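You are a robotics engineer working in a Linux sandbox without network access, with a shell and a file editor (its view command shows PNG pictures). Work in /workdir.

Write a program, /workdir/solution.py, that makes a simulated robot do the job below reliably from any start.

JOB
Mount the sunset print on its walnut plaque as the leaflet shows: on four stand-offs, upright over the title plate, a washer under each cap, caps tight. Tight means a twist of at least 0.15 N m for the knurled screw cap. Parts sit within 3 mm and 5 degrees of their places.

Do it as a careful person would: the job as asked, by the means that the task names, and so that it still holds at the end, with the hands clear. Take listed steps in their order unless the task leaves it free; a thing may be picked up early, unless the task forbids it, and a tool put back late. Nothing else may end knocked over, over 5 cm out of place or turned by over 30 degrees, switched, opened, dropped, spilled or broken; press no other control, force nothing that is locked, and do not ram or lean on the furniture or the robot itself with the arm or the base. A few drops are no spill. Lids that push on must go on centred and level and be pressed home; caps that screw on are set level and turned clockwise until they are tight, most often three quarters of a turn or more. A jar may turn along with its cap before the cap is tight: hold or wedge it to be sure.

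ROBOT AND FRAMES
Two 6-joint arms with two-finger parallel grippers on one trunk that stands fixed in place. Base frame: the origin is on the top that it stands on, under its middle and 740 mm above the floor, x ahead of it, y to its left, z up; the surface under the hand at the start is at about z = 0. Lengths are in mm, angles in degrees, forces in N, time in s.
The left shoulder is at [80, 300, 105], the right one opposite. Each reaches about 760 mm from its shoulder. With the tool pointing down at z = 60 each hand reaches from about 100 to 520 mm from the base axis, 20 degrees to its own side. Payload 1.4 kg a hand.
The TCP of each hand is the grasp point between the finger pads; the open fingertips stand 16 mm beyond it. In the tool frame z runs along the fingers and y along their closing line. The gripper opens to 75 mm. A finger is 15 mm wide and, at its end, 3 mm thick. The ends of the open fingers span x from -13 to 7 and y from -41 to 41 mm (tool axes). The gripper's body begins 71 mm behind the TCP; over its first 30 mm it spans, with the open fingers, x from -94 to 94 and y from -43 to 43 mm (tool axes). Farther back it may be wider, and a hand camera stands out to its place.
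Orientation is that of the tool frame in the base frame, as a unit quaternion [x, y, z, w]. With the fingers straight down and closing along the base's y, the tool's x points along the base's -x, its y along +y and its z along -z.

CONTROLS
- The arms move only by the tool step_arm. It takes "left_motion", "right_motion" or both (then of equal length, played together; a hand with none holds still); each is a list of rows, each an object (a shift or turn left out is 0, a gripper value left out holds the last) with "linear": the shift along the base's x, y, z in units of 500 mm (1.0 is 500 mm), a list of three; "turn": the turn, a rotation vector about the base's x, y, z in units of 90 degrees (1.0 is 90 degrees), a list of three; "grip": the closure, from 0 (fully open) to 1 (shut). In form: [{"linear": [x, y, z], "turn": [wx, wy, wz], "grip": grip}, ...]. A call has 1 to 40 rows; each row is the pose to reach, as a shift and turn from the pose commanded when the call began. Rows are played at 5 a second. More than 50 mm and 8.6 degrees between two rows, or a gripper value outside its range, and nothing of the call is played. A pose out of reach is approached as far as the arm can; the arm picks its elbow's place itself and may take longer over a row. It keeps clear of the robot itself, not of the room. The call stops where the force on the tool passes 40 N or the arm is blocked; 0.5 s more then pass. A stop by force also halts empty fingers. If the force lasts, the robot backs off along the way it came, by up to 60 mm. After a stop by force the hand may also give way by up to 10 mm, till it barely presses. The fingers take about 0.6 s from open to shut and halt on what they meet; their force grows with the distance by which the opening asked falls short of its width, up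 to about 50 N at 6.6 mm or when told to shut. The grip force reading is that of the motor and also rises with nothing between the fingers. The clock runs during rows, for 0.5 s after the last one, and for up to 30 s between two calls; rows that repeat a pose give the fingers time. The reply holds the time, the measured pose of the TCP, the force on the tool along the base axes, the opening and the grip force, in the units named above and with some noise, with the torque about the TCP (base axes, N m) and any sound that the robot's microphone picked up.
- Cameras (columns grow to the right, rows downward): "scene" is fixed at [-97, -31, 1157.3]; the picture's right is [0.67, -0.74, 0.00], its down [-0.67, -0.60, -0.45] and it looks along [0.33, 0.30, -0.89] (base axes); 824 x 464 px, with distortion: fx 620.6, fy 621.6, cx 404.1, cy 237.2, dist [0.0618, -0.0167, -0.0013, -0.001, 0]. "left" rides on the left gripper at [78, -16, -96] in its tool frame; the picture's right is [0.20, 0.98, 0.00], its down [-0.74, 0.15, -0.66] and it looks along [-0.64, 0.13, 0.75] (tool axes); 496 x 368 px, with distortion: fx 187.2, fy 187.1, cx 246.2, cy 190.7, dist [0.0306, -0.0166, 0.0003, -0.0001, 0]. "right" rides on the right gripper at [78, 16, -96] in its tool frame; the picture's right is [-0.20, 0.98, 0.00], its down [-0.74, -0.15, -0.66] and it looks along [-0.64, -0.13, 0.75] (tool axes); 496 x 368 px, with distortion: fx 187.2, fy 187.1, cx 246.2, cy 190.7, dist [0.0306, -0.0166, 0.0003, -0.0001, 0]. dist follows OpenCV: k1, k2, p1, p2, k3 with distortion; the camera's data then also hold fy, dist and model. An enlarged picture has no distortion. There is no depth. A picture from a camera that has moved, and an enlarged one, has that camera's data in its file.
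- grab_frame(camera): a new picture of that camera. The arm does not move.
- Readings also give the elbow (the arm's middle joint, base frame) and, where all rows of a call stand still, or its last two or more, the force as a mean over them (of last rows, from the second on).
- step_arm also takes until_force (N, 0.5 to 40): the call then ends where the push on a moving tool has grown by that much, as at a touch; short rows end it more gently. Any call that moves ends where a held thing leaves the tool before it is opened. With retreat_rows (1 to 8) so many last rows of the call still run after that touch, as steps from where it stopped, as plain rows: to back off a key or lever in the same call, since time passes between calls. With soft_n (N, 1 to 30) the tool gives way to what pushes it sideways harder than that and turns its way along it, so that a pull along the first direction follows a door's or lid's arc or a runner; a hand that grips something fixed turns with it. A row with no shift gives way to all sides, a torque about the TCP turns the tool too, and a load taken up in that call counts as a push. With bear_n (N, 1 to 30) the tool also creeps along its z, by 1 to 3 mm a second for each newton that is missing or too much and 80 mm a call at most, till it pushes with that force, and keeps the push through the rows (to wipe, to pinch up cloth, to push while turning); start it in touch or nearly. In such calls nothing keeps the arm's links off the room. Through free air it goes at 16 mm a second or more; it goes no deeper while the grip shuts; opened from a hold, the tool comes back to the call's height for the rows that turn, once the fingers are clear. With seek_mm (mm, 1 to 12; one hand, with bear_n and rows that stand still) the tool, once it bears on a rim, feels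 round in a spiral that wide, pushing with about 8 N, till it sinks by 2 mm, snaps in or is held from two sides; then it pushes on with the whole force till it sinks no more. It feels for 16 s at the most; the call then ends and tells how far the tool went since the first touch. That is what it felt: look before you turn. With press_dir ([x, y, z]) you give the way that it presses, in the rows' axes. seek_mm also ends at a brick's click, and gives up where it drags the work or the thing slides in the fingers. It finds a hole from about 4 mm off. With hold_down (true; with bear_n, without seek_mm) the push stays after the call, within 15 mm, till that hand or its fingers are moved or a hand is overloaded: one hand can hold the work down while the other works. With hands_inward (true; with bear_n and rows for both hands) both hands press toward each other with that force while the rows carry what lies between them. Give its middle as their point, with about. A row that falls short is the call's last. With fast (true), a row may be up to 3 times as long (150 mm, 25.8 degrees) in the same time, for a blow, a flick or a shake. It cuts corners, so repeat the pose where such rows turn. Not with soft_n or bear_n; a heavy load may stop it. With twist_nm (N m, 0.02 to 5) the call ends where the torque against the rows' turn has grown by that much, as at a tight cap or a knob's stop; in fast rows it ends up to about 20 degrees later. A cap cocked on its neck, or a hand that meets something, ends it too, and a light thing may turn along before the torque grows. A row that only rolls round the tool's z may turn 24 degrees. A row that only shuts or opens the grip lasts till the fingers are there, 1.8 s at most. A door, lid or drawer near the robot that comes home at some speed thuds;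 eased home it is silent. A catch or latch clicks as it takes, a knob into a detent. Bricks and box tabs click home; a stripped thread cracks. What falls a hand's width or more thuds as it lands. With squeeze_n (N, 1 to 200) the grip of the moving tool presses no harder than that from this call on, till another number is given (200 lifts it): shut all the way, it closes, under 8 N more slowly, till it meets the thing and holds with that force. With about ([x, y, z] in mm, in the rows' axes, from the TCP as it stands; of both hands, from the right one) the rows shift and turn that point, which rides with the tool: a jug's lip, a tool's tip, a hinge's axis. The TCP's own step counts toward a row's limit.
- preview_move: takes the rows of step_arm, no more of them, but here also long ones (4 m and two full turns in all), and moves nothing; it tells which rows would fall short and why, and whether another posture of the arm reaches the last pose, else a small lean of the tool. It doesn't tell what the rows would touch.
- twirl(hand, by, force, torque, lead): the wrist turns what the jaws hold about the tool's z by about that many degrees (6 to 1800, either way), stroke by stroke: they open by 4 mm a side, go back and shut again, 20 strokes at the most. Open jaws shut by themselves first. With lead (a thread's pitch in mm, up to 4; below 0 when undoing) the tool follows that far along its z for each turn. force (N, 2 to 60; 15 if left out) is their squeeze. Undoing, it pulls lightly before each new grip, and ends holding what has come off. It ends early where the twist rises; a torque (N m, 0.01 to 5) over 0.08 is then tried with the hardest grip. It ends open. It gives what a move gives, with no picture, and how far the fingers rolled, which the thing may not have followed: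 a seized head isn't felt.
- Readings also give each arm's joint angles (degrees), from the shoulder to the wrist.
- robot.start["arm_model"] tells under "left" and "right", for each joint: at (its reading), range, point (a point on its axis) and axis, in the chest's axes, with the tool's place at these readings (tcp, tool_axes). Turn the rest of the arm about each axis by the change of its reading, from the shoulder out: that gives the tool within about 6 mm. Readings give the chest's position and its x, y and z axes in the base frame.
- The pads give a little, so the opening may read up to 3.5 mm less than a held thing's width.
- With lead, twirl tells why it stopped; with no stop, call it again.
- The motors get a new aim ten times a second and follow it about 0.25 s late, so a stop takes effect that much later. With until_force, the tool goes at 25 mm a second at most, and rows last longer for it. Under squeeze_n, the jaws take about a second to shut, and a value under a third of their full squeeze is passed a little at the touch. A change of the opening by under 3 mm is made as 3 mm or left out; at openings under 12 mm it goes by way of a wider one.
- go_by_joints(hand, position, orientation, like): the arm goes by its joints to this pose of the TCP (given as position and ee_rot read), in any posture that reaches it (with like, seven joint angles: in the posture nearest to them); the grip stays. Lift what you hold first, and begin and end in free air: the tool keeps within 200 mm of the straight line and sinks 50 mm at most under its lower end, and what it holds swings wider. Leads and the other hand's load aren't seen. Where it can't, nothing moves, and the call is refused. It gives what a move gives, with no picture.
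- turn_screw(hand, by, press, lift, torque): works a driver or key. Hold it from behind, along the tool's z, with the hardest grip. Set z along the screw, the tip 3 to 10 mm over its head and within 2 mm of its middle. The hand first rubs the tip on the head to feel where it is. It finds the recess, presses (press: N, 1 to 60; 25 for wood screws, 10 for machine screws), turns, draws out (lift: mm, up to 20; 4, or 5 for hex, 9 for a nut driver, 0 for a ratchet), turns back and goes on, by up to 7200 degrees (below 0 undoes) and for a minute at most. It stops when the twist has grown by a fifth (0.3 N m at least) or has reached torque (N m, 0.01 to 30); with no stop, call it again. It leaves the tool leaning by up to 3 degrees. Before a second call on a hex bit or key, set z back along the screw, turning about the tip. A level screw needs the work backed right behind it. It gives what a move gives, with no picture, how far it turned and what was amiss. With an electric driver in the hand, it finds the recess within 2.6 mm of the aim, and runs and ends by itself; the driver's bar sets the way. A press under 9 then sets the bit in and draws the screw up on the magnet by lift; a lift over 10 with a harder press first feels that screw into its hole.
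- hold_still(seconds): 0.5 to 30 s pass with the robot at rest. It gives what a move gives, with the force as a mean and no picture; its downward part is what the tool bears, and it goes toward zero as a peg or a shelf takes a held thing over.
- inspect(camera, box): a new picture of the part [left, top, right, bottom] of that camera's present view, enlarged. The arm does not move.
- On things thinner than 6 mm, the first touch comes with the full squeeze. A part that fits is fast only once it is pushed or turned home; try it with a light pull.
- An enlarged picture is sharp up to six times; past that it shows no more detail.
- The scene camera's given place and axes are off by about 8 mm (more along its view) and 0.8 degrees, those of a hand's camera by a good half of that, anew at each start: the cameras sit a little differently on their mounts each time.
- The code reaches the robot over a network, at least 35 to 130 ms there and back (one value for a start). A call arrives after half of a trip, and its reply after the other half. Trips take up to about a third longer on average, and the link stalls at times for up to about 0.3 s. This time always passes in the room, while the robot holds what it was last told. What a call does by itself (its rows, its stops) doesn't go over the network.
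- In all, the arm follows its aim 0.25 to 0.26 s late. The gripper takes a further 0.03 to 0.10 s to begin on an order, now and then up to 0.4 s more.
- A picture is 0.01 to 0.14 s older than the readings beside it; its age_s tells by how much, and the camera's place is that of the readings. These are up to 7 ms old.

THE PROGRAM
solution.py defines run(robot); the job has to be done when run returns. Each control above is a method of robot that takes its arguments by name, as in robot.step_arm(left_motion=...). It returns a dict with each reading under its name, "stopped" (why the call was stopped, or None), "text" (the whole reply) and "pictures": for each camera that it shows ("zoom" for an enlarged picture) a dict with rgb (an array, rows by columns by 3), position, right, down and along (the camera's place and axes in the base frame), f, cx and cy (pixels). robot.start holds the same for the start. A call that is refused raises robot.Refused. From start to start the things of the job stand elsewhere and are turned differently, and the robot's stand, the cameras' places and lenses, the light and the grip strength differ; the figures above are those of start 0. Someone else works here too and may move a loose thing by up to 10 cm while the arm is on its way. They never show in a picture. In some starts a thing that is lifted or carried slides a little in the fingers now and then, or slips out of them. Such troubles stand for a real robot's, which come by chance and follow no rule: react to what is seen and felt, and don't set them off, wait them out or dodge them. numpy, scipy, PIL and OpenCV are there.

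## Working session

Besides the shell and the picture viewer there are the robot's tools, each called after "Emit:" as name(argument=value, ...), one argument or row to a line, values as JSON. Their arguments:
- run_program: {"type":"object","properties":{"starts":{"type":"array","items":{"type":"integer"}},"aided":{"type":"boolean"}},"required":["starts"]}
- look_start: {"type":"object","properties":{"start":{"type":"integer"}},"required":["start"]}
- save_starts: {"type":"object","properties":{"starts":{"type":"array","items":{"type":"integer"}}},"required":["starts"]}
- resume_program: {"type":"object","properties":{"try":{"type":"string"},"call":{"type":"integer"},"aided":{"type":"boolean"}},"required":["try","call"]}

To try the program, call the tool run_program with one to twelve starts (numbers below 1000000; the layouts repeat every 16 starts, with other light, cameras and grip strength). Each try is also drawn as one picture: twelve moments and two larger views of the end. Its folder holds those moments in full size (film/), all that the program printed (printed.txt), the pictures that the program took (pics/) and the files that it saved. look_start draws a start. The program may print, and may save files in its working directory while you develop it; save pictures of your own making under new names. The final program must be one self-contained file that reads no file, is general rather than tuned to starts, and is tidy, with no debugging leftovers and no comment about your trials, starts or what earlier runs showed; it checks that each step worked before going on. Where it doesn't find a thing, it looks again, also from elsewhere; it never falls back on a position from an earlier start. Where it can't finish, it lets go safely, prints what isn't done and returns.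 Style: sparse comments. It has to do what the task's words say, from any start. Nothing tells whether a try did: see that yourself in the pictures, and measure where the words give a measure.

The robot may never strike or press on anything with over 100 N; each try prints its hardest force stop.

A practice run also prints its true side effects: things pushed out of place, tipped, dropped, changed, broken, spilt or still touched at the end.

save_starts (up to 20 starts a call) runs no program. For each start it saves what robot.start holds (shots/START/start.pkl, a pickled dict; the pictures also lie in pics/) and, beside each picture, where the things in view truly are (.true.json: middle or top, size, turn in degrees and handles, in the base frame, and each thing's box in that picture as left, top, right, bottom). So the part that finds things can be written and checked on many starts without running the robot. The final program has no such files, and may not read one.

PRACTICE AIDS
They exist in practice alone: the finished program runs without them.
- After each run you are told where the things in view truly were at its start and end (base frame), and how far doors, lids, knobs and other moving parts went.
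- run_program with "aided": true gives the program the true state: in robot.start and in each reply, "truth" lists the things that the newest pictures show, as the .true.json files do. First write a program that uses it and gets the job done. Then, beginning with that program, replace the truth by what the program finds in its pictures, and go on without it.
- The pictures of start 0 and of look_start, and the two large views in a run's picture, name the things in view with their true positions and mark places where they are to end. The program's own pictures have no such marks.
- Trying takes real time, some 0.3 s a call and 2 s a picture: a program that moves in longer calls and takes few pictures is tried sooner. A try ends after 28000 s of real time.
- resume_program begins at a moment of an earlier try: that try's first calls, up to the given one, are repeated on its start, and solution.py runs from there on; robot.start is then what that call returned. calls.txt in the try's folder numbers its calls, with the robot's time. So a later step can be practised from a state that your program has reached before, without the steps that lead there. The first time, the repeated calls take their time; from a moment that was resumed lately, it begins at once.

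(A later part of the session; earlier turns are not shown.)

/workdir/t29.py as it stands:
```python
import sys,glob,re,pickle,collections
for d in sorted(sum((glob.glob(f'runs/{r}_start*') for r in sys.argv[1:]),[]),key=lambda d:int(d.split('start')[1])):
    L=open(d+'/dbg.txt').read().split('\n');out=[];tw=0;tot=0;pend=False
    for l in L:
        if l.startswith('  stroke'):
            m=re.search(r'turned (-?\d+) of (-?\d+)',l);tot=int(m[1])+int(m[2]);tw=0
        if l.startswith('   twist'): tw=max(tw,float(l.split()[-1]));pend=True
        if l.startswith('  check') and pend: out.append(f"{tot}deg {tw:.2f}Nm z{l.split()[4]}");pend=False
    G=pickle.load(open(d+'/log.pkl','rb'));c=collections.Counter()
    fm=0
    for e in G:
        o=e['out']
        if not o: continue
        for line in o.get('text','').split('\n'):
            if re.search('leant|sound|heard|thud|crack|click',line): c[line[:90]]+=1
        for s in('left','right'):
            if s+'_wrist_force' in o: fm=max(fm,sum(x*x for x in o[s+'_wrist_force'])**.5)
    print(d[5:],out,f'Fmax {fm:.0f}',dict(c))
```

Emit:
run_program(
  starts=[159,175,191,161,177,162,178,166,164,170,171,173],
  aided=true,
)

```text
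start 159: the program ran to its end; ended at 1532 s after 883 calls; force stops 0; side effects: none; picture: runs/032_start159/film.png
truly, at the start (base frame, mm): walnut plaque middle [293.0, 110.0, 25.0], turned -80.0 degrees; sunset metal print middle [245.0, 374.0, 41.0], turned -83.0 degrees; stand-off barrel middle [157.0, -189.0, 10.0], turned 10.0 degrees; nylon washer middle [270.0, -109.0, 19.0], turned -180.0 degrees; stand-off barrel middle [402.0, -257.0, 18.0], turned 71.0 degrees; nylon washer middle [270.0, -161.0, 19.0], turned -180.0 degrees; stand-off barrel middle [450.0, -72.0, 10.0], turned -29.0 degrees; nylon washer middle [270.0, -213.0, 19.0], turned -180.0 degrees; stand-off barrel middle [442.0, -26.0, 10.0], turned -40.0 degrees; nylon washer middle [270.0, -265.0, 19.0], turned -180.0 degrees; knurled screw cap middle [459.0, -132.0, 6.0], turned -14.0 degrees; knurled screw cap middle [474.0, -234.0, 6.0], turned -124.0 degrees; knurled screw cap middle [246.0, -354.0, 6.0], turned -64.0 degrees; knurled screw cap middle [199.0, -192.0, 6.0], turned 104.0 degrees; hardware board middle [328.0, -187.0, 10.0], turned -90.0 degrees; window frame middle [463.0, -510.0, 14.0], turned -92.0 degrees
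truly, at the end (base frame, mm): walnut plaque middle [294.0, 111.0, 25.0], turned -81.0 degrees; sunset metal print middle [302.0, 113.0, 40.0], turned -81.0 degrees; nylon washer middle [336.0, 205.0, 42.0], turned 35.0 degrees; nylon washer middle [242.0, 190.0, 42.0], turned 139.0 degrees; knurled screw cap middle [363.0, 35.0, 49.0], turned 12.0 degrees; knurled screw cap middle [242.0, 190.0, 49.0], turned 123.0 degrees; knurled screw cap middle [268.0, 20.0, 49.0], turned 48.0 degrees; knurled screw cap middle [336.0, 205.0, 49.0], turned -25.0 degrees; transfer card middle [291.0, -505.0, 14.0], turned -87.0 degrees; print rest middle [245.0, 373.0, 20.0], turned -86.0 degrees; register board middle [298.0, -780.0, 15.0], turned -90.0 degrees; window frame middle [463.0, -510.0, 14.0], turned -92.0 degrees

start 175: the program ran to its end; ended at 1699 s after 957 calls; force stops 0; side effects: none; picture: runs/032_start175/film.png
truly, at the start (base frame, mm): walnut plaque middle [293.0, 110.0, 25.0], turned -80.0 degrees; sunset metal print middle [245.0, 374.0, 41.0], turned -83.0 degrees; stand-off barrel middle [157.0, -189.0, 10.0], turned 10.0 degrees; nylon washer middle [270.0, -109.0, 19.0], turned -180.0 degrees; stand-off barrel middle [402.0, -257.0, 18.0], turned 71.0 degrees; nylon washer middle [270.0, -161.0, 19.0], turned -180.0 degrees; stand-off barrel middle [450.0, -72.0, 10.0], turned -29.0 degrees; nylon washer middle [270.0, -213.0, 19.0], turned -180.0 degrees; stand-off barrel middle [442.0, -26.0, 10.0], turned -40.0 degrees; nylon washer middle [270.0, -265.0, 19.0], turned -180.0 degrees; knurled screw cap middle [459.0, -132.0, 6.0], turned -14.0 degrees; knurled screw cap middle [474.0, -234.0, 6.0], turned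 -124.0 degrees; knurled screw cap middle [246.0, -354.0, 6.0], turned -64.0 degrees; knurled screw cap middle [199.0, -192.0, 6.0], turned 104.0 degrees; hardware board middle [328.0, -187.0, 10.0], turned -90.0 degrees; window frame middle [463.0, -510.0, 14.0], turned -92.0 degrees
truly, at the end (base frame, mm): walnut plaque middle [295.0, 114.0, 25.0], turned -80.0 degrees; sunset metal print middle [304.0, 115.0, 40.0], turned -80.0 degrees; nylon washer middle [336.0, 208.0, 42.0], turned 22.0 degrees; nylon washer middle [241.0, 192.0, 42.0], turned 80.0 degrees; knurled screw cap middle [365.0, 39.0, 49.0], turned 4.0 degrees; knurled screw cap middle [241.0, 192.0, 49.0], turned 107.0 degrees; knurled screw cap middle [271.0, 22.0, 49.0], turned 52.0 degrees; knurled screw cap middle [336.0, 208.0, 49.0], turned -32.0 degrees; transfer card middle [291.0, -505.0, 14.0], turned -87.0 degrees; print rest middle [245.0, 373.0, 20.0], turned -86.0 degrees; register board middle [298.0, -780.0, 15.0], turned -90.0 degrees; window frame middle [463.0, -510.0, 14.0], turned -92.0 degrees

start 191: the program ran to its end; ended at 1534 s after 851 calls; force stops 0; side effects: none; picture: runs/032_start191/film.png
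truly, at the start (base frame, mm): walnut plaque middle [293.0, 110.0, 25.0], turned -80.0 degrees; sunset metal print middle [245.0, 374.0, 41.0], turned -83.0 degrees; stand-off barrel middle [157.0, -189.0, 10.0], turned 10.0 degrees; nylon washer middle [270.0, -109.0, 19.0], turned -180.0 degrees; stand-off barrel middle [402.0, -257.0, 18.0], turned 71.0 degrees; nylon washer middle [270.0, -161.0, 19.0], turned -180.0 degrees; stand-off barrel middle [450.0, -72.0, 10.0], turned -29.0 degrees; nylon washer middle [270.0, -213.0, 19.0], turned -180.0 degrees; stand-off barrel middle [442.0, -26.0, 10.0], turned -40.0 degrees; nylon washer middle [270.0, -265.0, 19.0], turned -180.0 degrees; knurled screw cap middle [459.0, -132.0, 6.0], turned -14.0 degrees; knurled screw cap middle [474.0, -234.0, 6.0], turned -124.0 degrees; knurled screw cap middle [246.0, -354.0, 6.0], turned -64.0 degrees; knurled screw cap middle [199.0, -192.0, 6.0], turned 104.0 degrees; hardware board middle [328.0, -187.0, 10.0], turned -90.0 degrees; window frame middle [463.0, -510.0, 14.0], turned -92.0 degrees
truly, at the end (base frame, mm): walnut plaque middle [292.0, 109.0, 25.0], turned -80.0 degrees; sunset metal print middle [301.0, 110.0, 40.0], turned -79.0 degrees; nylon washer middle [332.0, 205.0, 42.0], turned 67.0 degrees; nylon washer middle [238.0, 188.0, 42.0], turned 79.0 degrees; knurled screw cap middle [363.0, 35.0, 49.0], turned 18.0 degrees; knurled screw cap middle [238.0, 187.0, 49.0], turned -85.0 degrees; knurled screw cap middle [269.0, 18.0, 49.0], turned 46.0 degrees; knurled screw cap middle [332.0, 204.0, 49.0], turned -52.0 degrees; transfer card middle [291.0, -505.0, 14.0], turned -87.0 degrees; print rest middle [246.0, 372.0, 20.0], turned -85.0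 degrees; register board middle [298.0, -780.0, 15.0], turned -90.0 degrees; window frame middle [463.0, -510.0, 14.0], turned -92.0 degrees

start 161: the program ran to its end; ended at 1220 s after 677 calls; force stops 0; side effects: none; picture: runs/032_start161/film.png
truly, at the start (base frame, mm): walnut plaque middle [270.0, 391.0, 25.0], turned -67.0 degrees; sunset metal print middle [385.0, 696.0, 41.0], turned -103.0 degrees; nylon washer middle [265.0, 188.0, 19.0], turned -180.0 degrees; stand-off barrel middle [425.0, 186.0, 10.0], turned -90.0 degrees; nylon washer middle [265.0, 136.0, 19.0], turned -180.0 degrees; stand-off barrel middle [351.0, 99.0, 18.0], turned 166.0 degrees; nylon washer middle [265.0, 84.0, 19.0], turned -180.0 degrees; stand-off barrel middle [536.0, 185.0, 10.0], turned -151.0 degrees; nylon washer middle [265.0, 32.0, 19.0], turned -180.0 degrees; knurled screw cap middle [456.0, 332.0, 6.0], turned 3.0 degrees; knurled screw cap middle [197.0, -2.0, 6.0], turned 130.0 degrees; knurled screw cap middle [441.0, 79.0, 6.0], turned -69.0 degrees; knurled screw cap middle [370.0, 23.0, 14.0], turned -89.0 degrees; window frame middle [463.0, -210.0, 14.0], turned -92.0 degrees; transfer card middle [291.0, -205.0, 14.0], turned -87.0 degrees; hardware board middle [323.0, 110.0, 10.0], turned -90.0 degrees
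truly, at the end (base frame, mm): walnut plaque middle [269.0, 390.0, 25.0], turned -68.0 degrees; sunset metal print middle [276.0, 394.0, 40.0], turned -68.0 degrees; nylon washer middle [199.0, 454.0, 42.0], turned -72.0 degrees; stand-off barrel middle [354.0, 332.0, 29.0], turned -3.0 degrees; stand-off barrel middle [289.0, 491.0, 29.0], turned 172.0 degrees; nylon washer middle [288.0, 491.0, 42.0], turned 107.0 degrees; knurled screw cap middle [288.0, 491.0, 49.0], turned -132.0 degrees; knurled screw cap middle [199.0, 455.0, 49.0], turned -5.0 degrees; knurled screw cap middle [354.0, 332.0, 49.0], turned -64.0 degrees; register board middle [298.0, -480.0, 15.0], turned -90.0 degrees; small photo panel middle [283.0, -672.0, 18.0], turned -88.0 degrees; small photo panel middle [283.0, -760.0, 18.0], turned -93.0 degrees; panel rest middle [283.0, -760.0, 9.0], turned -90.0 degrees; print rest middle [385.0, 696.0, 20.0], turned -106.0 degrees; small photo panel middle [283.0, -848.0, 18.0], turned -89.0 degrees; transfer card middle [291.0, -205.0, 14.0], turned -87.0 degrees

start 177: the program ran to its end; ended at 1270 s after 696 calls; force stops 0; side effects: none; picture: runs/032_start177/film.png
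truly, at the start (base frame, mm): walnut plaque middle [270.0, 391.0, 25.0], turned -67.0 degrees; sunset metal print middle [385.0, 696.0, 41.0], turned -103.0 degrees; stand-off barrel middle [182.0, 163.0, 10.0], turned 97.0 degrees; nylon washer middle [265.0, 188.0, 19.0], turned -180.0 degrees; stand-off barrel middle [425.0, 186.0, 10.0], turned -90.0 degrees; nylon washer middle [265.0, 136.0, 19.0], turned -180.0 degrees; stand-off barrel middle [351.0, 99.0, 18.0], turned 166.0 degrees; nylon washer middle [265.0, 84.0, 19.0], turned -180.0 degrees; stand-off barrel middle [536.0, 185.0, 10.0], turned -151.0 degrees; nylon washer middle [265.0, 32.0, 19.0], turned -180.0 degrees; knurled screw cap middle [456.0, 332.0, 6.0], turned 3.0 degrees; knurled screw cap middle [197.0, -2.0, 6.0], turned 130.0 degrees; knurled screw cap middle [441.0, 79.0, 6.0], turned -69.0 degrees; knurled screw cap middle [370.0, 23.0, 14.0], turned -89.0 degrees; window frame middle [463.0, -210.0, 14.0], turned -92.0 degrees; transfer card middle [291.0, -205.0, 14.0], turned -87.0 degrees
truly, at the end (base frame, mm): walnut plaque middle [270.0, 391.0, 25.0], turned -67.0 degrees; sunset metal print middle [278.0, 394.0, 40.0], turned -67.0 degrees; stand-off barrel middle [200.0, 454.0, 29.0], turned -7.0 degrees; stand-off barrel middle [356.0, 333.0, 29.0], turned 9.0 degrees; nylon washer middle [200.0, 454.0, 42.0], turned 91.0 degrees; stand-off barrel middle [289.0, 491.0, 29.0], turned 174.0 degrees; stand-off barrel middle [267.0, 296.0, 29.0], turned 46.0 degrees; nylon washer middle [289.0, 491.0, 42.0], turned 93.0 degrees; knurled screw cap middle [355.0, 333.0, 49.0], turned 1.0 degrees; knurled screw cap middle [200.0, 455.0, 49.0], turned -175.0 degrees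; knurled screw cap middle [266.0, 296.0, 49.0], turned 105.0 degrees; knurled screw cap middle [289.0, 492.0, 49.0], turned -142.0 degrees; register board middle [298.0, -480.0, 15.0], turned -90.0 degrees; small photo panel middle [283.0, -672.0, 18.0], turned -88.0 degrees; small photo panel middle [283.0, -760.0, 18.0], turned -93.0 degrees; panel rest middle [283.0, -760.0, 9.0], turned -90.0 degrees

start 162: the program ran to its end; ended at 1718 s after 1055 calls; force stops 0; side effects: none; picture: runs/032_start162/film.png
truly, at the start (base frame, mm): walnut plaque middle [314.0, 90.0, 25.0], turned -90.0 degrees; sunset metal print middle [243.0, 412.0, 41.0], turned -51.0 degrees; stand-off barrel middle [464.0, -34.0, 10.0], turned -166.0 degrees; nylon washer middle [265.0, -112.0, 19.0], turned -180.0 degrees; stand-off barrel middle [308.0, -306.0, 10.0], turned -16.0 degrees; nylon washer middle [265.0, -164.0, 19.0], turned -180.0 degrees; stand-off barrel middle [447.0, 137.0, 10.0], turned -49.0 degrees; nylon washer middle [265.0, -216.0, 19.0], turned -180.0 degrees; stand-off barrel middle [499.0, -323.0, 10.0], turned 83.0 degrees; nylon washer middle [265.0, -268.0, 19.0], turned -180.0 degrees; knurled screw cap middle [147.0, 39.0, 6.0], turned 38.0 degrees; knurled screw cap middle [537.0, -163.0, 6.0], turned -40.0 degrees; knurled screw cap middle [311.0, -178.0, 14.0], turned 153.0 degrees; knurled screw cap middle [149.0, -120.0, 6.0], turned -164.0 degrees; hardware board middle [323.0, -190.0, 10.0], turned -90.0 degrees; window frame middle [463.0, -510.0, 14.0], turned -92.0 degrees
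truly, at the end (base frame, mm): walnut plaque middle [310.0, 93.0, 25.0], turned -92.0 degrees; sunset metal print middle [318.0, 92.0, 40.0], turned -92.0 degrees; stand-off barrel middle [363.0, 5.0, 29.0], turned -10.0 degrees; nylon washer middle [363.0, 5.0, 42.0], turned -83.0 degrees; nylon washer middle [272.0, 180.0, 42.0], turned 4.0 degrees; stand-off barrel middle [267.0, 9.0, 29.0], turned 130.0 degrees; nylon washer middle [268.0, 9.0, 42.0], turned -45.0 degrees; knurled screw cap middle [273.0, 180.0, 49.0], turned 19.0 degrees; knurled screw cap middle [363.0, 5.0, 49.0], turned -169.0 degrees; knurled screw cap middle [267.0, 8.0, 49.0], turned 122.0 degrees; knurled screw cap middle [369.0, 177.0, 49.0], turned 94.0 degrees; print rest middle [243.0, 412.0, 20.0], turned -54.0 degrees; transfer card middle [291.0, -505.0, 14.0], turned -87.0 degrees; register board middle [298.0, -780.0, 15.0], turned -90.0 degrees; window frame middle [463.0, -510.0, 14.0], turned -92.0 degrees

start 178: the program ran to its end; ended at 1313 s after 801 calls; force stops 0; side effects: none; picture: runs/032_start178/film.png
truly, at the start (base frame, mm): walnut plaque middle [314.0, 90.0, 25.0], turned -90.0 degrees; sunset metal print middle [243.0, 412.0, 41.0], turned -51.0 degrees; stand-off barrel middle [464.0, -34.0, 10.0], turned -166.0 degrees; nylon washer middle [265.0, -112.0, 19.0], turned -180.0 degrees; stand-off barrel middle [308.0, -306.0, 10.0], turned -16.0 degrees; nylon washer middle [265.0, -164.0, 19.0], turned -180.0 degrees; stand-off barrel middle [447.0, 137.0, 10.0], turned -49.0 degrees; nylon washer middle [265.0, -216.0, 19.0], turned -180.0 degrees; stand-off barrel middle [499.0, -323.0, 10.0], turned 83.0 degrees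; nylon washer middle [265.0, -268.0, 19.0], turned -180.0 degrees; knurled screw cap middle [147.0, 39.0, 6.0], turned 38.0 degrees; knurled screw cap middle [537.0, -163.0, 6.0], turned -40.0 degrees; knurled screw cap middle [311.0, -178.0, 14.0], turned 153.0 degrees; knurled screw cap middle [149.0, -120.0, 6.0], turned -164.0 degrees; hardware board middle [323.0, -190.0, 10.0], turned -90.0 degrees; window frame middle [463.0, -510.0, 14.0], turned -92.0 degrees
truly, at the end (base frame, mm): walnut plaque middle [313.0, 89.0, 25.0], turned -91.0 degrees; sunset metal print middle [322.0, 89.0, 40.0], turned -91.0 degrees; stand-off barrel middle [370.0, 2.0, 29.0], turned -8.0 degrees; nylon washer middle [369.0, 3.0, 42.0], turned -71.0 degrees; nylon washer middle [275.0, 175.0, 42.0], turned 2.0 degrees; stand-off barrel middle [273.0, 4.0, 29.0], turned 144.0 degrees; nylon washer middle [273.0, 4.0, 42.0], turned -45.0 degrees; knurled screw cap middle [275.0, 175.0, 49.0], turned 27.0 degrees; knurled screw cap middle [273.0, 3.0, 49.0], turned -38.0 degrees; knurled screw cap middle [369.0, 2.0, 49.0], turned -166.0 degrees; knurled screw cap middle [371.0, 174.0, 49.0], turned 89.0 degrees; print rest middle [243.0, 411.0, 20.0], turned -54.0 degrees; transfer card middle [291.0, -505.0, 14.0], turned -87.0 degrees; register board middle [298.0, -780.0, 15.0], turned -90.0 degrees; window frame middle [463.0, -510.0, 14.0], turned -92.0 degrees

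start 166: the program ran to its end; ended at 1232 s after 727 calls; force stops 0; side effects: none; picture: runs/032_start166/film.png
truly, at the start (base frame, mm): walnut plaque middle [312.0, 536.0, 25.0], turned -106.0 degrees; sunset metal print middle [325.0, 828.0, 41.0], turned -48.0 degrees; stand-off barrel middle [88.0, 535.0, 10.0], turned -92.0 degrees; nylon washer middle [215.0, 338.0, 19.0], turned -180.0 degrees; stand-off barrel middle [399.0, 116.0, 10.0], turned -66.0 degrees; nylon washer middle [215.0, 286.0, 19.0], turned -180.0 degrees; stand-off barrel middle [261.0, 355.0, 18.0], turned -119.0 degrees; nylon washer middle [215.0, 234.0, 19.0], turned -180.0 degrees; stand-off barrel middle [319.0, 265.0, 18.0], turned -156.0 degrees; knurled screw cap middle [144.0, 316.0, 6.0], turned -111.0 degrees; knurled screw cap middle [467.0, 218.0, 6.0], turned 7.0 degrees; knurled screw cap middle [323.0, 327.0, 14.0], turned 36.0 degrees; hardware board middle [273.0, 260.0, 10.0], turned -90.0 degrees; leaflet middle [587.0, -330.0, 133.0], turned -90.0 degrees; register board middle [248.0, -330.0, 15.0], turned -90.0 degrees; window frame middle [413.0, -60.0, 14.0], turned -92.0 degrees
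truly, at the end (base frame, mm): walnut plaque middle [311.0, 534.0, 25.0], turned -107.0 degrees; sunset metal print middle [319.0, 533.0, 40.0], turned -107.0 degrees; stand-off barrel middle [341.0, 435.0, 29.0], turned -42.0 degrees; nylon washer middle [340.0, 435.0, 42.0], turned 158.0 degrees; stand-off barrel middle [390.0, 600.0, 29.0], turned -55.0 degrees; nylon washer middle [298.0, 628.0, 42.0], turned 105.0 degrees; stand-off barrel middle [298.0, 627.0, 29.0], turned 119.0 degrees; nylon washer middle [248.0, 463.0, 42.0], turned -5.0 degrees; nylon washer middle [390.0, 601.0, 42.0], turned 37.0 degrees; knurled screw cap middle [390.0, 600.0, 49.0], turned 119.0 degrees; knurled screw cap middle [249.0, 463.0, 49.0], turned -112.0 degrees; knurled screw cap middle [340.0, 435.0, 49.0], turned -179.0 degrees; knurled screw cap middle [298.0, 628.0, 49.0], turned -73.0 degrees; small photo panel middle [233.0, -522.0, 18.0], turned -88.0 degrees; small photo panel middle [233.0, -610.0, 18.0], turned -93.0 degrees; panel rest middle [233.0, -610.0, 9.0], turned -90.0 degrees

start 164: the program ran to its end; ended at 1322 s after 796 calls; force stops 1, the hardest at 69 N; side effects: none; picture: runs/032_start164/film.png
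truly, at the start (base frame, mm): walnut plaque middle [222.0, 14.0, 25.0], turned -100.0 degrees; sunset metal print middle [252.0, 292.0, 41.0], turned -63.0 degrees; stand-off barrel middle [454.0, -143.0, 10.0], turned -46.0 degrees; nylon washer middle [265.0, -212.0, 19.0], turned -180.0 degrees; stand-off barrel middle [198.0, -181.0, 10.0], turned 153.0 degrees; nylon washer middle [265.0, -264.0, 19.0], turned -180.0 degrees; stand-off barrel middle [448.0, -327.0, 10.0], turned -127.0 degrees; nylon washer middle [265.0, -316.0, 19.0], turned -180.0 degrees; stand-off barrel middle [122.0, -417.0, 10.0], turned -115.0 degrees; nylon washer middle [265.0, -368.0, 19.0], turned -180.0 degrees; knurled screw cap middle [424.0, -80.0, 6.0], turned -139.0 degrees; knurled screw cap middle [340.0, -403.0, 10.0], turned -135.0 degrees; knurled screw cap middle [486.0, -102.0, 6.0], turned 89.0 degrees; knurled screw cap middle [544.0, -375.0, 6.0], turned -48.0 degrees; hardware board middle [323.0, -290.0, 10.0], turned -90.0 degrees; print rest middle [252.0, 292.0, 20.0], turned -66.0 degrees
truly, at the end (base frame, mm): walnut plaque middle [223.0, 12.0, 25.0], turned -101.0 degrees; sunset metal print middle [233.0, 11.0, 40.0], turned -101.0 degrees; nylon washer middle [262.0, -83.0, 42.0], turned -20.0 degrees; nylon washer middle [201.0, 104.0, 42.0], turned 146.0 degrees; stand-off barrel middle [262.0, -83.0, 29.0], turned -14.0 degrees; nylon washer middle [296.0, 86.0, 42.0], turned 77.0 degrees; knurled screw cap middle [295.0, 85.0, 49.0], turned -58.0 degrees; knurled screw cap middle [201.0, 104.0, 49.0], turned -83.0 degrees; knurled screw cap middle [262.0, -83.0, 49.0], turned -26.0 degrees; print rest middle [252.0, 292.0, 20.0], turned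 -66.0 degrees; transfer card middle [291.0, -605.0, 14.0], turned -87.0 degrees; hardware board middle [323.0, -290.0, 10.0], turned -90.0 degrees; register board middle [298.0, -880.0, 15.0], turned -90.0 degrees; window frame middle [463.0, -610.0, 14.0], turned -92.0 degrees

start 170: the program ran to its end; ended at 1280 s after 711 calls; force stops 0; side effects: none; picture: runs/032_start170/film.png
truly, at the start (base frame, mm): walnut plaque middle [316.0, 379.0, 25.0], turned -89.0 degrees; sunset metal print middle [418.0, 680.0, 41.0], turned -68.0 degrees; stand-off barrel middle [136.0, 249.0, 10.0], turned -135.0 degrees; nylon washer middle [328.0, 185.0, 19.0], turned 163.0 degrees; nylon washer middle [313.0, 135.0, 19.0], turned 163.0 degrees; stand-off barrel middle [396.0, 156.0, 18.0], turned 47.0 degrees; nylon washer middle [298.0, 86.0, 19.0], turned 163.0 degrees; stand-off barrel middle [450.0, 20.0, 10.0], turned -114.0 degrees; nylon washer middle [283.0, 36.0, 19.0], turned 163.0 degrees; knurled screw cap middle [496.0, 321.0, 6.0], turned -138.0 degrees; knurled screw cap middle [120.0, 111.0, 6.0], turned 72.0 degrees; knurled screw cap middle [208.0, 93.0, 6.0], turned -108.0 degrees; knurled screw cap middle [459.0, 256.0, 6.0], turned 59.0 degrees; window frame middle [463.0, -210.0, 14.0], turned -92.0 degrees; transfer card middle [291.0, -205.0, 14.0], turned -87.0 degrees; hardware board middle [361.0, 94.0, 10.0], turned -107.0 degrees
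truly, at the end (base frame, mm): walnut plaque middle [316.0, 378.0, 25.0], turned -90.0 degrees; sunset metal print middle [324.0, 377.0, 40.0], turned -90.0 degrees; stand-off barrel middle [372.0, 465.0, 29.0], turned 143.0 degrees; nylon washer middle [373.0, 293.0, 42.0], turned 167.0 degrees; stand-off barrel middle [277.0, 292.0, 29.0], turned -126.0 degrees; nylon washer middle [277.0, 293.0, 42.0], turned -170.0 degrees; stand-off barrel middle [373.0, 293.0, 29.0], turned -42.0 degrees; nylon washer middle [372.0, 464.0, 42.0], turned 155.0 degrees; knurled screw cap middle [373.0, 293.0, 49.0], turned -163.0 degrees; knurled screw cap middle [372.0, 465.0, 49.0], turned 6.0 degrees; knurled screw cap middle [276.0, 464.0, 49.0], turned -158.0 degrees; knurled screw cap middle [277.0, 292.0, 49.0], turned -130.0 degrees; register board middle [298.0, -480.0, 15.0], turned -90.0 degrees; small photo panel middle [283.0, -672.0, 18.0], turned -88.0 degrees; small photo panel middle [283.0, -760.0, 18.0], turned -93.0 degrees; panel rest middle [283.0, -760.0, 9.0], turned -90.0 degrees

start 171: the program ran to its end; ended at 1438 s after 778 calls; force stops 0; side effects: none; picture: runs/032_start171/film.png
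truly, at the start (base frame, mm): walnut plaque middle [285.0, 409.0, 25.0], turned 88.0 degrees; sunset metal print middle [353.0, 668.0, 41.0], turned -109.0 degrees; stand-off barrel middle [413.0, 516.0, 10.0], turned -30.0 degrees; nylon washer middle [256.0, 203.0, 19.0], turned -178.0 degrees; stand-off barrel middle [366.0, 119.0, 18.0], turned -99.0 degrees; nylon washer middle [257.0, 151.0, 19.0], turned -178.0 degrees; stand-off barrel middle [543.0, 75.0, 10.0], turned -11.0 degrees; nylon washer middle [259.0, 99.0, 19.0], turned -178.0 degrees; stand-off barrel middle [494.0, 45.0, 10.0], turned -138.0 degrees; nylon washer middle [261.0, 47.0, 19.0], turned -178.0 degrees; knurled screw cap middle [329.0, 24.0, 14.0], turned -52.0 degrees; knurled screw cap middle [448.0, 42.0, 6.0], turned 63.0 degrees; knurled screw cap middle [407.0, 194.0, 10.0], turned 106.0 degrees; knurled screw cap middle [122.0, 217.0, 6.0], turned 140.0 degrees; window frame middle [463.0, -210.0, 14.0], turned -92.0 degrees; transfer card middle [291.0, -205.0, 14.0], turned -87.0 degrees
truly, at the end (base frame, mm): walnut plaque middle [283.0, 407.0, 25.0], turned 89.0 degrees; sunset metal print middle [274.0, 408.0, 40.0], turned 88.0 degrees; stand-off barrel middle [224.0, 322.0, 29.0], turned 50.0 degrees; nylon washer middle [321.0, 321.0, 42.0], turned -50.0 degrees; stand-off barrel middle [325.0, 492.0, 29.0], turned 90.0 degrees; nylon washer middle [225.0, 322.0, 42.0], turned -132.0 degrees; stand-off barrel middle [321.0, 321.0, 29.0], turned -124.0 degrees; nylon washer middle [326.0, 492.0, 42.0], turned 108.0 degrees; knurled screw cap middle [229.0, 494.0, 49.0], turned -147.0 degrees; knurled screw cap middle [321.0, 320.0, 49.0], turned -108.0 degrees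; knurled screw cap middle [325.0, 492.0, 49.0], turned 81.0 degrees; knurled screw cap middle [225.0, 322.0, 49.0], turned -159.0 degrees; register board middle [298.0, -480.0, 15.0], turned -90.0 degrees; small photo panel middle [283.0, -672.0, 18.0], turned -88.0 degrees; print rest middle [353.0, 668.0, 20.0], turned -112.0 degrees; small photo panel middle [283.0, -760.0, 18.0], turned -93.0 degrees

start 173: the program ran to its end; ended at 1702 s after 1162 calls; force stops 0; side effects: none; picture: runs/032_start173/film.png
truly, at the start (base frame, mm): walnut plaque middle [319.0, 104.0, 25.0], turned -87.0 degrees; sunset metal print middle [340.0, 356.0, 41.0], turned -97.0 degrees; stand-off barrel middle [493.0, 18.0, 10.0], turned -90.0 degrees; nylon washer middle [265.0, -112.0, 19.0], turned -180.0 degrees; stand-off barrel middle [452.0, 90.0, 10.0], turned -118.0 degrees; nylon washer middle [265.0, -164.0, 19.0], turned -180.0 degrees; stand-off barrel middle [455.0, -68.0, 10.0], turned 161.0 degrees; nylon washer middle [265.0, -216.0, 19.0], turned -180.0 degrees; stand-off barrel middle [80.0, -120.0, 10.0], turned -173.0 degrees; nylon washer middle [265.0, -268.0, 19.0], turned -180.0 degrees; knurled screw cap middle [366.0, -203.0, 14.0], turned 12.0 degrees; knurled screw cap middle [156.0, 130.0, 6.0], turned 43.0 degrees; knurled screw cap middle [460.0, -135.0, 6.0], turned -139.0 degrees; knurled screw cap middle [323.0, -326.0, 6.0], turned 83.0 degrees; hardware board middle [323.0, -190.0, 10.0], turned -90.0 degrees; window frame middle [463.0, -510.0, 14.0], turned -92.0 degrees
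truly, at the end (base frame, mm): walnut plaque middle [319.0, 103.0, 25.0], turned -88.0 degrees; sunset metal print middle [327.0, 103.0, 40.0], turned -88.0 degrees; nylon washer middle [372.0, 190.0, 42.0], turned -101.0 degrees; nylon washer middle [277.0, 188.0, 42.0], turned 18.0 degrees; knurled screw cap middle [277.0, 188.0, 49.0], turned 135.0 degrees; knurled screw cap middle [373.0, 191.0, 49.0], turned 73.0 degrees; knurled screw cap middle [379.0, 19.0, 49.0], turned -157.0 degrees; knurled screw cap middle [283.0, 16.0, 49.0], turned -143.0 degrees; transfer card middle [291.0, -505.0, 14.0], turned -87.0 degrees; register board middle [298.0, -780.0, 15.0], turned -90.0 degrees; print rest middle [340.0, 356.0, 20.0], turned -100.0 degrees; window frame middle [463.0, -510.0, 14.0], turned -92.0 degrees
```

```bash
cd /workdir; for s in 159 175 191 161 177 162 178 166 164 170 171 173; do echo "== $s"; grep -hE "SETBACK|ENOUGH|Not done|^  ~|^  ! |set down|print plan" runs/032_start$s/dbg.txt | grep -v "torque grew" | cut -c1-170; done
```

```text
== 159
print plan ('r', 2, 40, -15, -1) 11.2
  ! 192 step_arm None ["right hand out of reach, approached as far as the arm can: row 2 (row 2: the arm would meet the robot's body; short by 13.0 mm and 0.0 degrees)"]
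  ! 194 step_arm None ["right hand out of reach, approached as far as the arm can: row 1 (row 1: the arm would meet the robot's body; short by 17.0 mm and 1.0 degrees)"]
  ! 196 step_arm None ["right hand out of reach, approached as far as the arm can: row 1 (row 1: the arm would meet the robot's body; short by 25.0 mm and 3.0 degrees)"]
  ! 198 step_arm None ["right hand out of reach, approached as far as the arm can: row 1 (row 1: the arm would meet the robot's body; short by 30.0 mm and 3.0 degrees)"]
  ! 200 step_arm None ["right hand out of reach, approached as far as the arm can: row 1 (row 1: the arm would meet the robot's body; short by 30.0 mm and 3.0 degrees)"]
  ! 202 step_arm None ["right hand out of reach, approached as far as the arm can: row 1 (row 1: the arm would meet the robot's body; short by 29.0 mm and 3.0 degrees)"]
SETBACK the hand is held back ['step', 'take']
print plan ('r', 2, -40, -30, 1) 12.3
set down [ 170.   -100.      3.83] 0.20030308740053712
set down [ 170.   -100.      4.98] 0.004680288736255141
set down [ 170.   -100.     10.16] -4.018570607765804
== 175
print plan ('r', 2, 40, -15, -1) 11.2
  ! 196 step_arm None ["right hand out of reach, approached as far as the arm can: row 1 (row 1: the arm would meet the robot's body; short by 5.0 mm and 0.0 degrees)"]
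  ! 198 step_arm None ["right hand out of reach, approached as far as the arm can: row 1 (row 1: the arm would meet the robot's body; short by 17.0 mm and 1.0 degrees)"]
  ! 200 step_arm None ["right hand out of reach, approached as far as the arm can: row 1 (row 1: the arm would meet the robot's body; short by 24.0 mm and 3.0 degrees)"]
  ! 202 step_arm None ["right hand out of reach, approached as far as the arm can: row 1 (row 1: the arm would meet the robot's body; short by 26.0 mm and 3.0 degrees)"]
  ! 204 step_arm None ["right hand out of reach, approached as far as the arm can: row 1 (row 1: the arm would meet the robot's body; short by 29.0 mm and 4.0 degrees)"]
  ! 206 step_arm None ["right hand out of reach, approached as far as the arm can: row 1 (row 1: the arm would meet the robot's body; short by 30.0 mm and 4.0 degrees)"]
SETBACK the hand is held back ['step', 'take']
SETBACK the print is not to be seen ['step', 'find']
print plan ('r', 2, -40, -30, 1) 12.4
set down [ 170.  -100.     3.9] -0.3445226121214259
set down [ 170.   -100.      4.96] -0.48924092680867465
set down [ 170. -100.    7.] -3.2541328924894906
== 191
print plan ('r', 2, 40, -15, -1) 11.8
  ! 200 step_arm None ["right hand out of reach, approached as far as the arm can: row 2 (row 2: the arm would meet the robot's body; short by 12.0 mm and 0.0 degrees)"]
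  ! 202 step_arm None ["right hand out of reach, approached as far as the arm can: row 1 (row 1: the arm would meet the robot's body; short by 14.0 mm and 1.0 degrees)"]
  ! 204 step_arm None ["right hand out of reach, approached as far as the arm can: row 1 (row 1: the arm would meet the robot's body; short by 20.0 mm and 2.0 degrees)"]
  ! 206 step_arm None ["right hand out of reach, approached as far as the arm can: row 1 (row 1: the arm would meet the robot's body; short by 23.0 mm and 2.0 degrees)"]
  ! 208 step_arm None ["right hand out of reach, approached as far as the arm can: row 1 (row 1: the arm would meet the robot's body; short by 26.0 mm and 3.0 degrees)"]
  ! 210 step_arm None ["right hand out of reach, approached as far as the arm can: row 1 (row 1: the arm would meet the robot's body; short by 25.0 mm and 3.0 degrees)"]
SETBACK the hand is held back ['step', 'take']
print plan ('r', 2, -40, -30, 1) 12.3
set down [ 170.   -100.      4.52] -0.03751745477697004
set down [ 170.   -100.      4.73] -0.07814692074199459
  ! 791 step_arm None ["right hand out of reach, approached as far as the arm can: row 1 (row 1: the arm can't take that pose from this posture; short by 0.0 mm and 5.0 d
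== 161
set down [122.   124.    12.92] -57.206026902346
print plan ('l', 1, 0, 0, 1) 5.7
== 177
set down [122.   124.    12.97] -57.54282978547709
print plan ('l', 1, 0, 15, 1) 5.0
== 162
print plan ('r', 2, 0, -30, 1) 6.5
set down [ 90.   108.     3.85] 0.052594856789544286
SETBACK the cap does not go on the stud ['step', 'step', 'seat']
== 178
print plan ('r', 2, 0, -30, 1) 6.5
set down [106.   108.     5.56] -0.04329719782664426
== 166
print plan ('l', 1, 28, 30, 1) 2.1
  ! 385 step_arm None ["left hand out of reach, approached as far as the arm can: row 1 (row 1: the arm can't take that pose from this posture; short by 0.0 mm and 4.0 de
  ! 567 step_arm None ["left hand out of reach, approached as far as the arm can: row 1 (row 1: the arm can't take that pose from this posture; short by 0.0 mm and 4.0 de
  ! 720 step_arm None ["left hand out of reach, approached as far as the arm can: row 1 (row 1: the arm can't take that pose from this posture; short by 0.0 mm and 4.0 de
== 164
print plan ('r', 2, 0, 0, 1) 5.6
set down [362.    -4.     5.04] -0.20942254937435348
  ! 322 step_arm stopped in row 1 (left hand): the force on the tool passed its limit at 69 N (the readings are from after the stop); the commanded pose is now the measur
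SETBACK stopped in row 1 (left hand): the force on the tool passed its limit at 69 N (the readings are from after the stop); the commanded pose is now the measured one ['
== 170
set down [154.   -52.    12.98] -57.654486697424566
print plan ('l', 1, 0, 0, 1) 3.7
== 171
print plan ('l', 1, 0, 15, 1) 11.1
SETBACK the cap cannot be made out where it was ['step', 'step', 'pick', 'examine']
== 173
print plan ('l', 1, 28, -15, 1) 5.3
set down [ 154.   -100.      4.75] 0.03148410936609305
set down [ 154. -100.    7.] -3.5363263008380335
```

```bash
cd /workdir && python3 t29.py 032 2>&1 | tail -50; python3 t21.py 032 2>&1 | tail -50
```

```text
032_start159 ['1444deg 0.39Nm z49.4', '1444deg 0.37Nm z49.1', '1439deg 0.40Nm z48.7', '1451deg 0.44Nm z49.1'] Fmax 8 {}
032_start161 ['1445deg 0.42Nm z50.0', '1458deg 0.37Nm z49.5', '1443deg 0.29Nm z49.0', '1453deg 0.57Nm z49.2', '1441deg 0.39Nm z49.4'] Fmax 16 {}
032_start162 ['1460deg 0.41Nm z48.5', '1452deg 0.37Nm z49.5', '1442deg 0.39Nm z49.1', '1475deg 0.40Nm z49.1'] Fmax 13 {}
032_start164 ['1443deg 0.38Nm z49.5', '1441deg 0.42Nm z46.7', '1409deg 0.10Nm z49.2', '1439deg 0.38Nm z49.1', '1445deg 0.40Nm z48.8'] Fmax 9 {}
032_start166 ['1437deg 0.37Nm z48.0', '1453deg 0.39Nm z48.6', '1436deg 0.41Nm z48.6', '1439deg 0.40Nm z48.6'] Fmax 8 {}
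032_start170 ['1445deg 0.36Nm z49.9', '1447deg 0.39Nm z49.1', '1442deg 0.39Nm z49.4', '1453deg 0.39Nm z49.4'] Fmax 10 {}
032_start171 ['1427deg 0.36Nm z49.5', '1450deg 0.44Nm z49.4', '1437deg 0.38Nm z48.0', '1447deg 0.43Nm z49.8'] Fmax 9 {}
032_start173 ['1443deg 0.39Nm z49.1', '1444deg 0.37Nm z49.6', '1482deg 0.42Nm z49.3', '1455deg 0.50Nm z48.7'] Fmax 9 {}
032_start175 ['1436deg 0.36Nm z49.4', '1474deg 0.41Nm z49.1', '1444deg 0.37Nm z48.2', '1439deg 0.46Nm z49.2'] Fmax 11 {}
032_start177 ['1417deg 0.00Nm z49.7', '1433deg 0.38Nm z49.7', '1435deg 0.37Nm z49.4', '1460deg 0.45Nm z49.4', '1442deg 0.33Nm z49.9'] Fmax 14 {}
032_start178 ['1454deg 0.37Nm z48.4', '1440deg 0.41Nm z49.4', '1457deg 0.40Nm z49.5', '1459deg 0.39Nm z50.0'] Fmax 10 {}
032_start191 ['1445deg 0.40Nm z49.3', '1474deg 0.37Nm z48.8', '1440deg 0.42Nm z48.7', '1452deg 0.49Nm z48.4'] Fmax 9 {}
runs/032_start159 884 truth till 883
runs/032_start161 678 truth till 677
runs/032_start162 1056 truth till 1055
runs/032_start164 797 truth till 796
runs/032_start166 728 truth till 727
runs/032_start170 712 truth till 711
    216 step_arm Mounting 413.2 leaflet [array([630., 422., 133.])] -> [array([ 637., -480.,  133.])] tcp [351] [562]
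runs/032_start171 779 truth till 778
    333 step_arm Caps 606.5 knurled screw cap [array([448.,  42.,   6.])] -> [array([438., 127.,   6.])] tcp [332] [66]
runs/032_start173 1163 truth till 1162
runs/032_start175 958 truth till 957
runs/032_start177 697 truth till 696
    207 step_arm Mounting 382.7 leaflet [array([595., 519., 133.])] -> [array([ 637., -480.,  133.])] tcp [376] [514]
runs/032_start178 802 truth till 801
runs/032_start191 852 truth till 851
```

```bash
cd /workdir && cat t30.py; grep -n -B22 -A14 "69 N" runs/032_start164/dbg.txt | cut -c1-260 | head -70
```

```text
import pickle,sys,numpy as np
np.set_printoptions(precision=1,suppress=True,linewidth=200)
run,a,b=sys.argv[1],int(sys.argv[2]),int(sys.argv[3]);side=sys.argv[4] if len(sys.argv)>4 else None
L=pickle.load(open(f'runs/{run}/log.pkl','rb'))
names=sys.argv[5].split(',') if len(sys.argv)>5 else ['plaque']
for i in range(a,min(b,len(L))):
    e=L[i];o=e['out']
    if not o: print(i,e['name'],e['tag']);continue
    if e['name'] in('grab_frame','inspect'): continue
    s=side if side in('left','right') else ('left' if 'left_motion' in e['args'] or e['args'].get('hand')=='left' else 'right')
    tr=[(t['name'][:6],np.round(t['centre'],1).tolist()) for t in o.get('truth') or [] if any(n in t['name'] for n in names)]
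    rows=e['args'].get(s+'_motion') or []
    last=rows[-1] if rows else {}
    print(i,e['name'][:4],s[0],len(rows),np.array(last.get('linear',[0,0,0]))*500,o.get('clock'),np.array(o[s+'_position']),np.array(o[s+'_joint angles'])[[0,1,3,4,5,6]],'w',o[s+'_width'],'F',np.array(o[s+'_wrist_force']),tr)
157-    plaque (np.float64(0.91), 311) [-0.38 -0.09  0.  ] [ 0.57  0.35 -2.07 -0.61 -0.02 -0.09]
158-    held 0.90 0.90 [ 0.34  0.29 12.02] -0.4
159-    miss [ 3.63 -1.74 15.66]
160-    plaque (np.float64(0.89), 281) [0.28 0.25 0.  ] [ 0.35  0.03 -2.32 -0.64 -0.   -0.08]
161-    held 0.96 0.96 [ 0.42  0.3  11.88] -0.3
162-    miss [-0.92 -0.56  4.51]
163-    plaque (np.float64(0.9), 284) [-0.23 -0.02  0.  ] [ 0.51  0.03 -2.44 -0.61  0.02 -0.06]
164-    held 0.96 0.96 [ 0.32  0.28 12.01] -0.4
165-    miss [ 0.53 -0.15  4.05]
166-    plaque (np.float64(0.88), 277) [-0.41  0.1   0.  ] [ 0.65 -0.04 -2.34 -0.61  0.03 -0.07]
167-    held 0.84 0.84 [ 0.51  0.34 11.77] -0.4
168-    miss [ 0.43  0.37 -8.08]
169-  dip 8.4 [0.1  0.75 8.08] [ 0.3   0.85  0.08 -0.24 -0.63  0.67] [-0.2 -3.3 -0.1]
170-  check 0.78 53 z 41.3 [ 0.27 -1.33 -0.18  0.39  0.37 -0.  ]
171-pick washer right [ 261.84 -369.07   18.5 ] 1.5 of 1
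172-  seen washer 0.93 [-0.13  0.11 -0.26] [0. 0. 1.]
173-  seen washer 0.93 [-0.12 -0.2  -0.03] [0. 0. 1.]
174-  shut 19.2 [ 0.66 -0.92 -0.53  0.14  0.08 -0.12] [2.1 0.7 4.8]
175-set down [362.    -4.     5.04] -0.20942254937435348
176-pick washer left [358.41  -5.49   1.5 ] 1.1 of 1
177-  seen washer 0.97 [ 0.9  -1.78 -0.73] [ 0.   -0.01  1.  ]
178-  seen washer 0.92 [-0.12  0.2   0.15] [ 0.   -0.01  1.  ]
179:  ! 322 step_arm stopped in row 1 (left hand): the force on the tool passed its limit at 69 N (the readings are from after the stop); the commanded pose is now the measured one []
180:SETBACK stopped in row 1 (left hand): the force on the tool passed its limit at 69 N (the readings are from after the stop); the commanded pose is now the measured one ['step', 'pick', 'grip', 'play']
181-pick washer left [359.19  -7.06   0.92] 2.3 of 1
182-  seen washer 0.99 [ 2.02  2.03 -0.1 ] [-0. -0.  1.]
183-  seen washer 0.97 [ 0.31  0.38 -0.13] [ 0.   -0.01  1.  ]
184-  shut 18.9 [ 0.27 -1.06 -0.93  0.22 -0.11 -0.22] [-2.3  2.2  3.3]
185-seat 3 240 0.1
186-    plaque (np.float64(0.94), 217) [ 0.17 -0.22  0.  ] [-0.54  1.21  0.03  0.17 -0.22 -0.15]
187-    held 0.72 0.72 [-1.3   0.29 14.46] -0.0
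188-    miss [-6.23  0.3  14.23]
189-    plaque (np.float64(0.88), 181) [ 0.12 -0.11  0.  ] [-0.64  1.15  0.22  0.17 -0.22 -0.12]
190-    held 0.76 0.86 [-2.12  0.56 15.96] -1.8
191-    miss [-0.34 -0.92  2.47]
192-    plaque (np.float64(0.87), 181) [-0.06 -0.21  0.  ] [-0.52  1.3   0.26  0.15 -0.28 -0.11]
193-    held 0.76 0.76 [-2.09  0.54 15.89] -1.7
194-    miss [0.07 0.24 2.75]
```

```bash
cd /workdir && grep -n -A32 "print plan ('r', 2, 40" runs/032_start175/dbg.txt | cut -c1-260; python3 t31.py 032 | tail -42 | head -24
```

```text
86:print plan ('r', 2, 40, -15, -1) 11.2
87-  print seen [(np.float64(0.99), 139), None] [-0.61 -0.4   0.    0.    0.   -0.  ]
88-  off [-0.73  0.95  1.53]
89-  ! 196 step_arm None ["right hand out of reach, approached as far as the arm can: row 1 (row 1: the arm would meet the robot's body; short by 5.0 mm and 0.0 degrees)"]
90-  ! 198 step_arm None ["right hand out of reach, approached as far as the arm can: row 1 (row 1: the arm would meet the robot's body; short by 17.0 mm and 1.0 degrees)"]
91-  ! 200 step_arm None ["right hand out of reach, approached as far as the arm can: row 1 (row 1: the arm would meet the robot's body; short by 24.0 mm and 3.0 degrees)"]
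92-  ! 202 step_arm None ["right hand out of reach, approached as far as the arm can: row 1 (row 1: the arm would meet the robot's body; short by 26.0 mm and 3.0 degrees)"]
93-  ! 204 step_arm None ["right hand out of reach, approached as far as the arm can: row 1 (row 1: the arm would meet the robot's body; short by 29.0 mm and 4.0 degrees)"]
94-  ! 206 step_arm None ["right hand out of reach, approached as far as the arm can: row 1 (row 1: the arm would meet the robot's body; short by 30.0 mm and 4.0 degrees)"]
95-  off [  5.04 -10.62   9.87]
96-SETBACK the hand is held back ['step', 'take']
97-  regard left 4.9 [-114. -107.  213.]
98-  pattern 248.0 384.0 -84.0 0.7889982649006532
99-  regard left 2.4 [  4. -62. 198.]
100-  pattern 248.0 384.0 -84.0 0.8252671501487179
101-  found print 0.65 150 [245.36 377.48  46.09] [ 0.04 -0.01  1.  ]
102-SETBACK the print is not to be seen ['step', 'find']
103-search 1
104-  regard left 4.9 [-114. -107.  213.]
105-  pattern 248.0 384.0 -84.0 0.7797032355591078
106-  regard left 2.4 [ 25. -57. 198.]
107-  pattern 248.0 384.0 -84.0 0.856954962497526
108-  found print 0.67 159 [245.27 378.34  45.68] [ 0.04 -0.    1.  ]
109-print plan ('r', 2, -40, -30, 1) 12.4
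110-  off [1.63 0.09 0.99]
111-  off [1.77 1.13 3.37]
112-  shut 0.7 56/43 [ 0.22 -0.6  -0.16  2.36 -0.07 -0.6 ] [ 1.5  0.6 -0.4]
113-  onward inf 4.7 4.7 (('l', 1, 0, -15, 1), array([340.,   0., 210.]), -98)
114-  regard left 5.2 [-14. 191. 204.]
115-    plaque None [0. 0. 0. 0. 0. 0.]
116-      sheet 0.83 121 [-6.14  6.69 -5.89  0.35  1.    0.31]
117-    sheet True [-4.51 -5.7  -0.2  -0.79 -0.17  0.29]
118-  shut 0.7 56/43 [ 0.41  0.15 -1.36 -0.31 -0.63 -0.48] [-1.5  3.5  0.2]
joint 2 120 180 n 26 steps med 5 mean 5.7 max 9 sights 3.4 >35: 0.00
joint 3 50 60 n 5 steps med 10 mean 13.4 max 29 sights 6.4 >35: 0.00
joint 3 60 70 n 96 steps med 6 mean 7.3 max 62 sights 3.9 >35: 0.01
joint 3 70 75 n 24 steps med 9 mean 9.3 max 21 sights 4.1 >35: 0.00
joint 3 75 78 n 18 steps med 9 mean 16.2 max 83 sights 6.0 >35: 0.06
joint 3 78 81 n 2 steps med 14 mean 14.0 max 24 sights 6.0 >35: 0.00
joint 4 75 85 n 7 steps med 10 mean 9.9 max 19 sights 4.4 >35: 0.00
joint 4 85 95 n 116 steps med 6 mean 8.3 max 62 sights 4.0 >35: 0.01
joint 4 95 105 n 19 steps med 7 mean 12.4 max 83 sights 5.4 >35: 0.05
joint 4 105 120 n 3 steps med 9 mean 15.0 max 31 sights 7.3 >35: 0.00
032_start162 cap 1 right [ 65.  30.  81.  76. 102. -68.] 83 26
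032_start162 washer 3 left [ 29.  17.  97.  64.  90. -64.] 62 16
032_start162 washer 2 right [ 49.  37.  67.  77.  89. -95.] 34 8
032_start166 cap 3 left [ -29.   33.   81.   63.  111. -104.] 31 15
032_start171 cap 0 left [-15.  -3. 119.  60.  90.  73.] 29 14
032_start178 cap 1 right [ 66.  31.  80.  77. 104. -69.] 29 12
032_start191 cap 0 right [71. 53. 39. 67. 88. -5.] 27 5
032_start164 barrel 3 right [  64.   40.   61.   79.   88. -103.] 24 8
032_start191 barrel 2 right [ 55.  39.  62.  76.  90. -98.] 24 8
032_start162 cap 3 left [ 29.  16.  97.  64.  90. -65.] 23 9
032_start173 washer 3 left [ 25.  21.  92.  72.  92. -67.] 21 5
032_start171 cap 1 left [-39.   7. 106.  57.  76. -73.] 19 7
032_start178 washer 1 right [ 59.  29.  81.  73.  89. -63.] 19 9
032_start178 washer 3 left [ 29.  17.  97.  63.  89. -58.] 17 6
```

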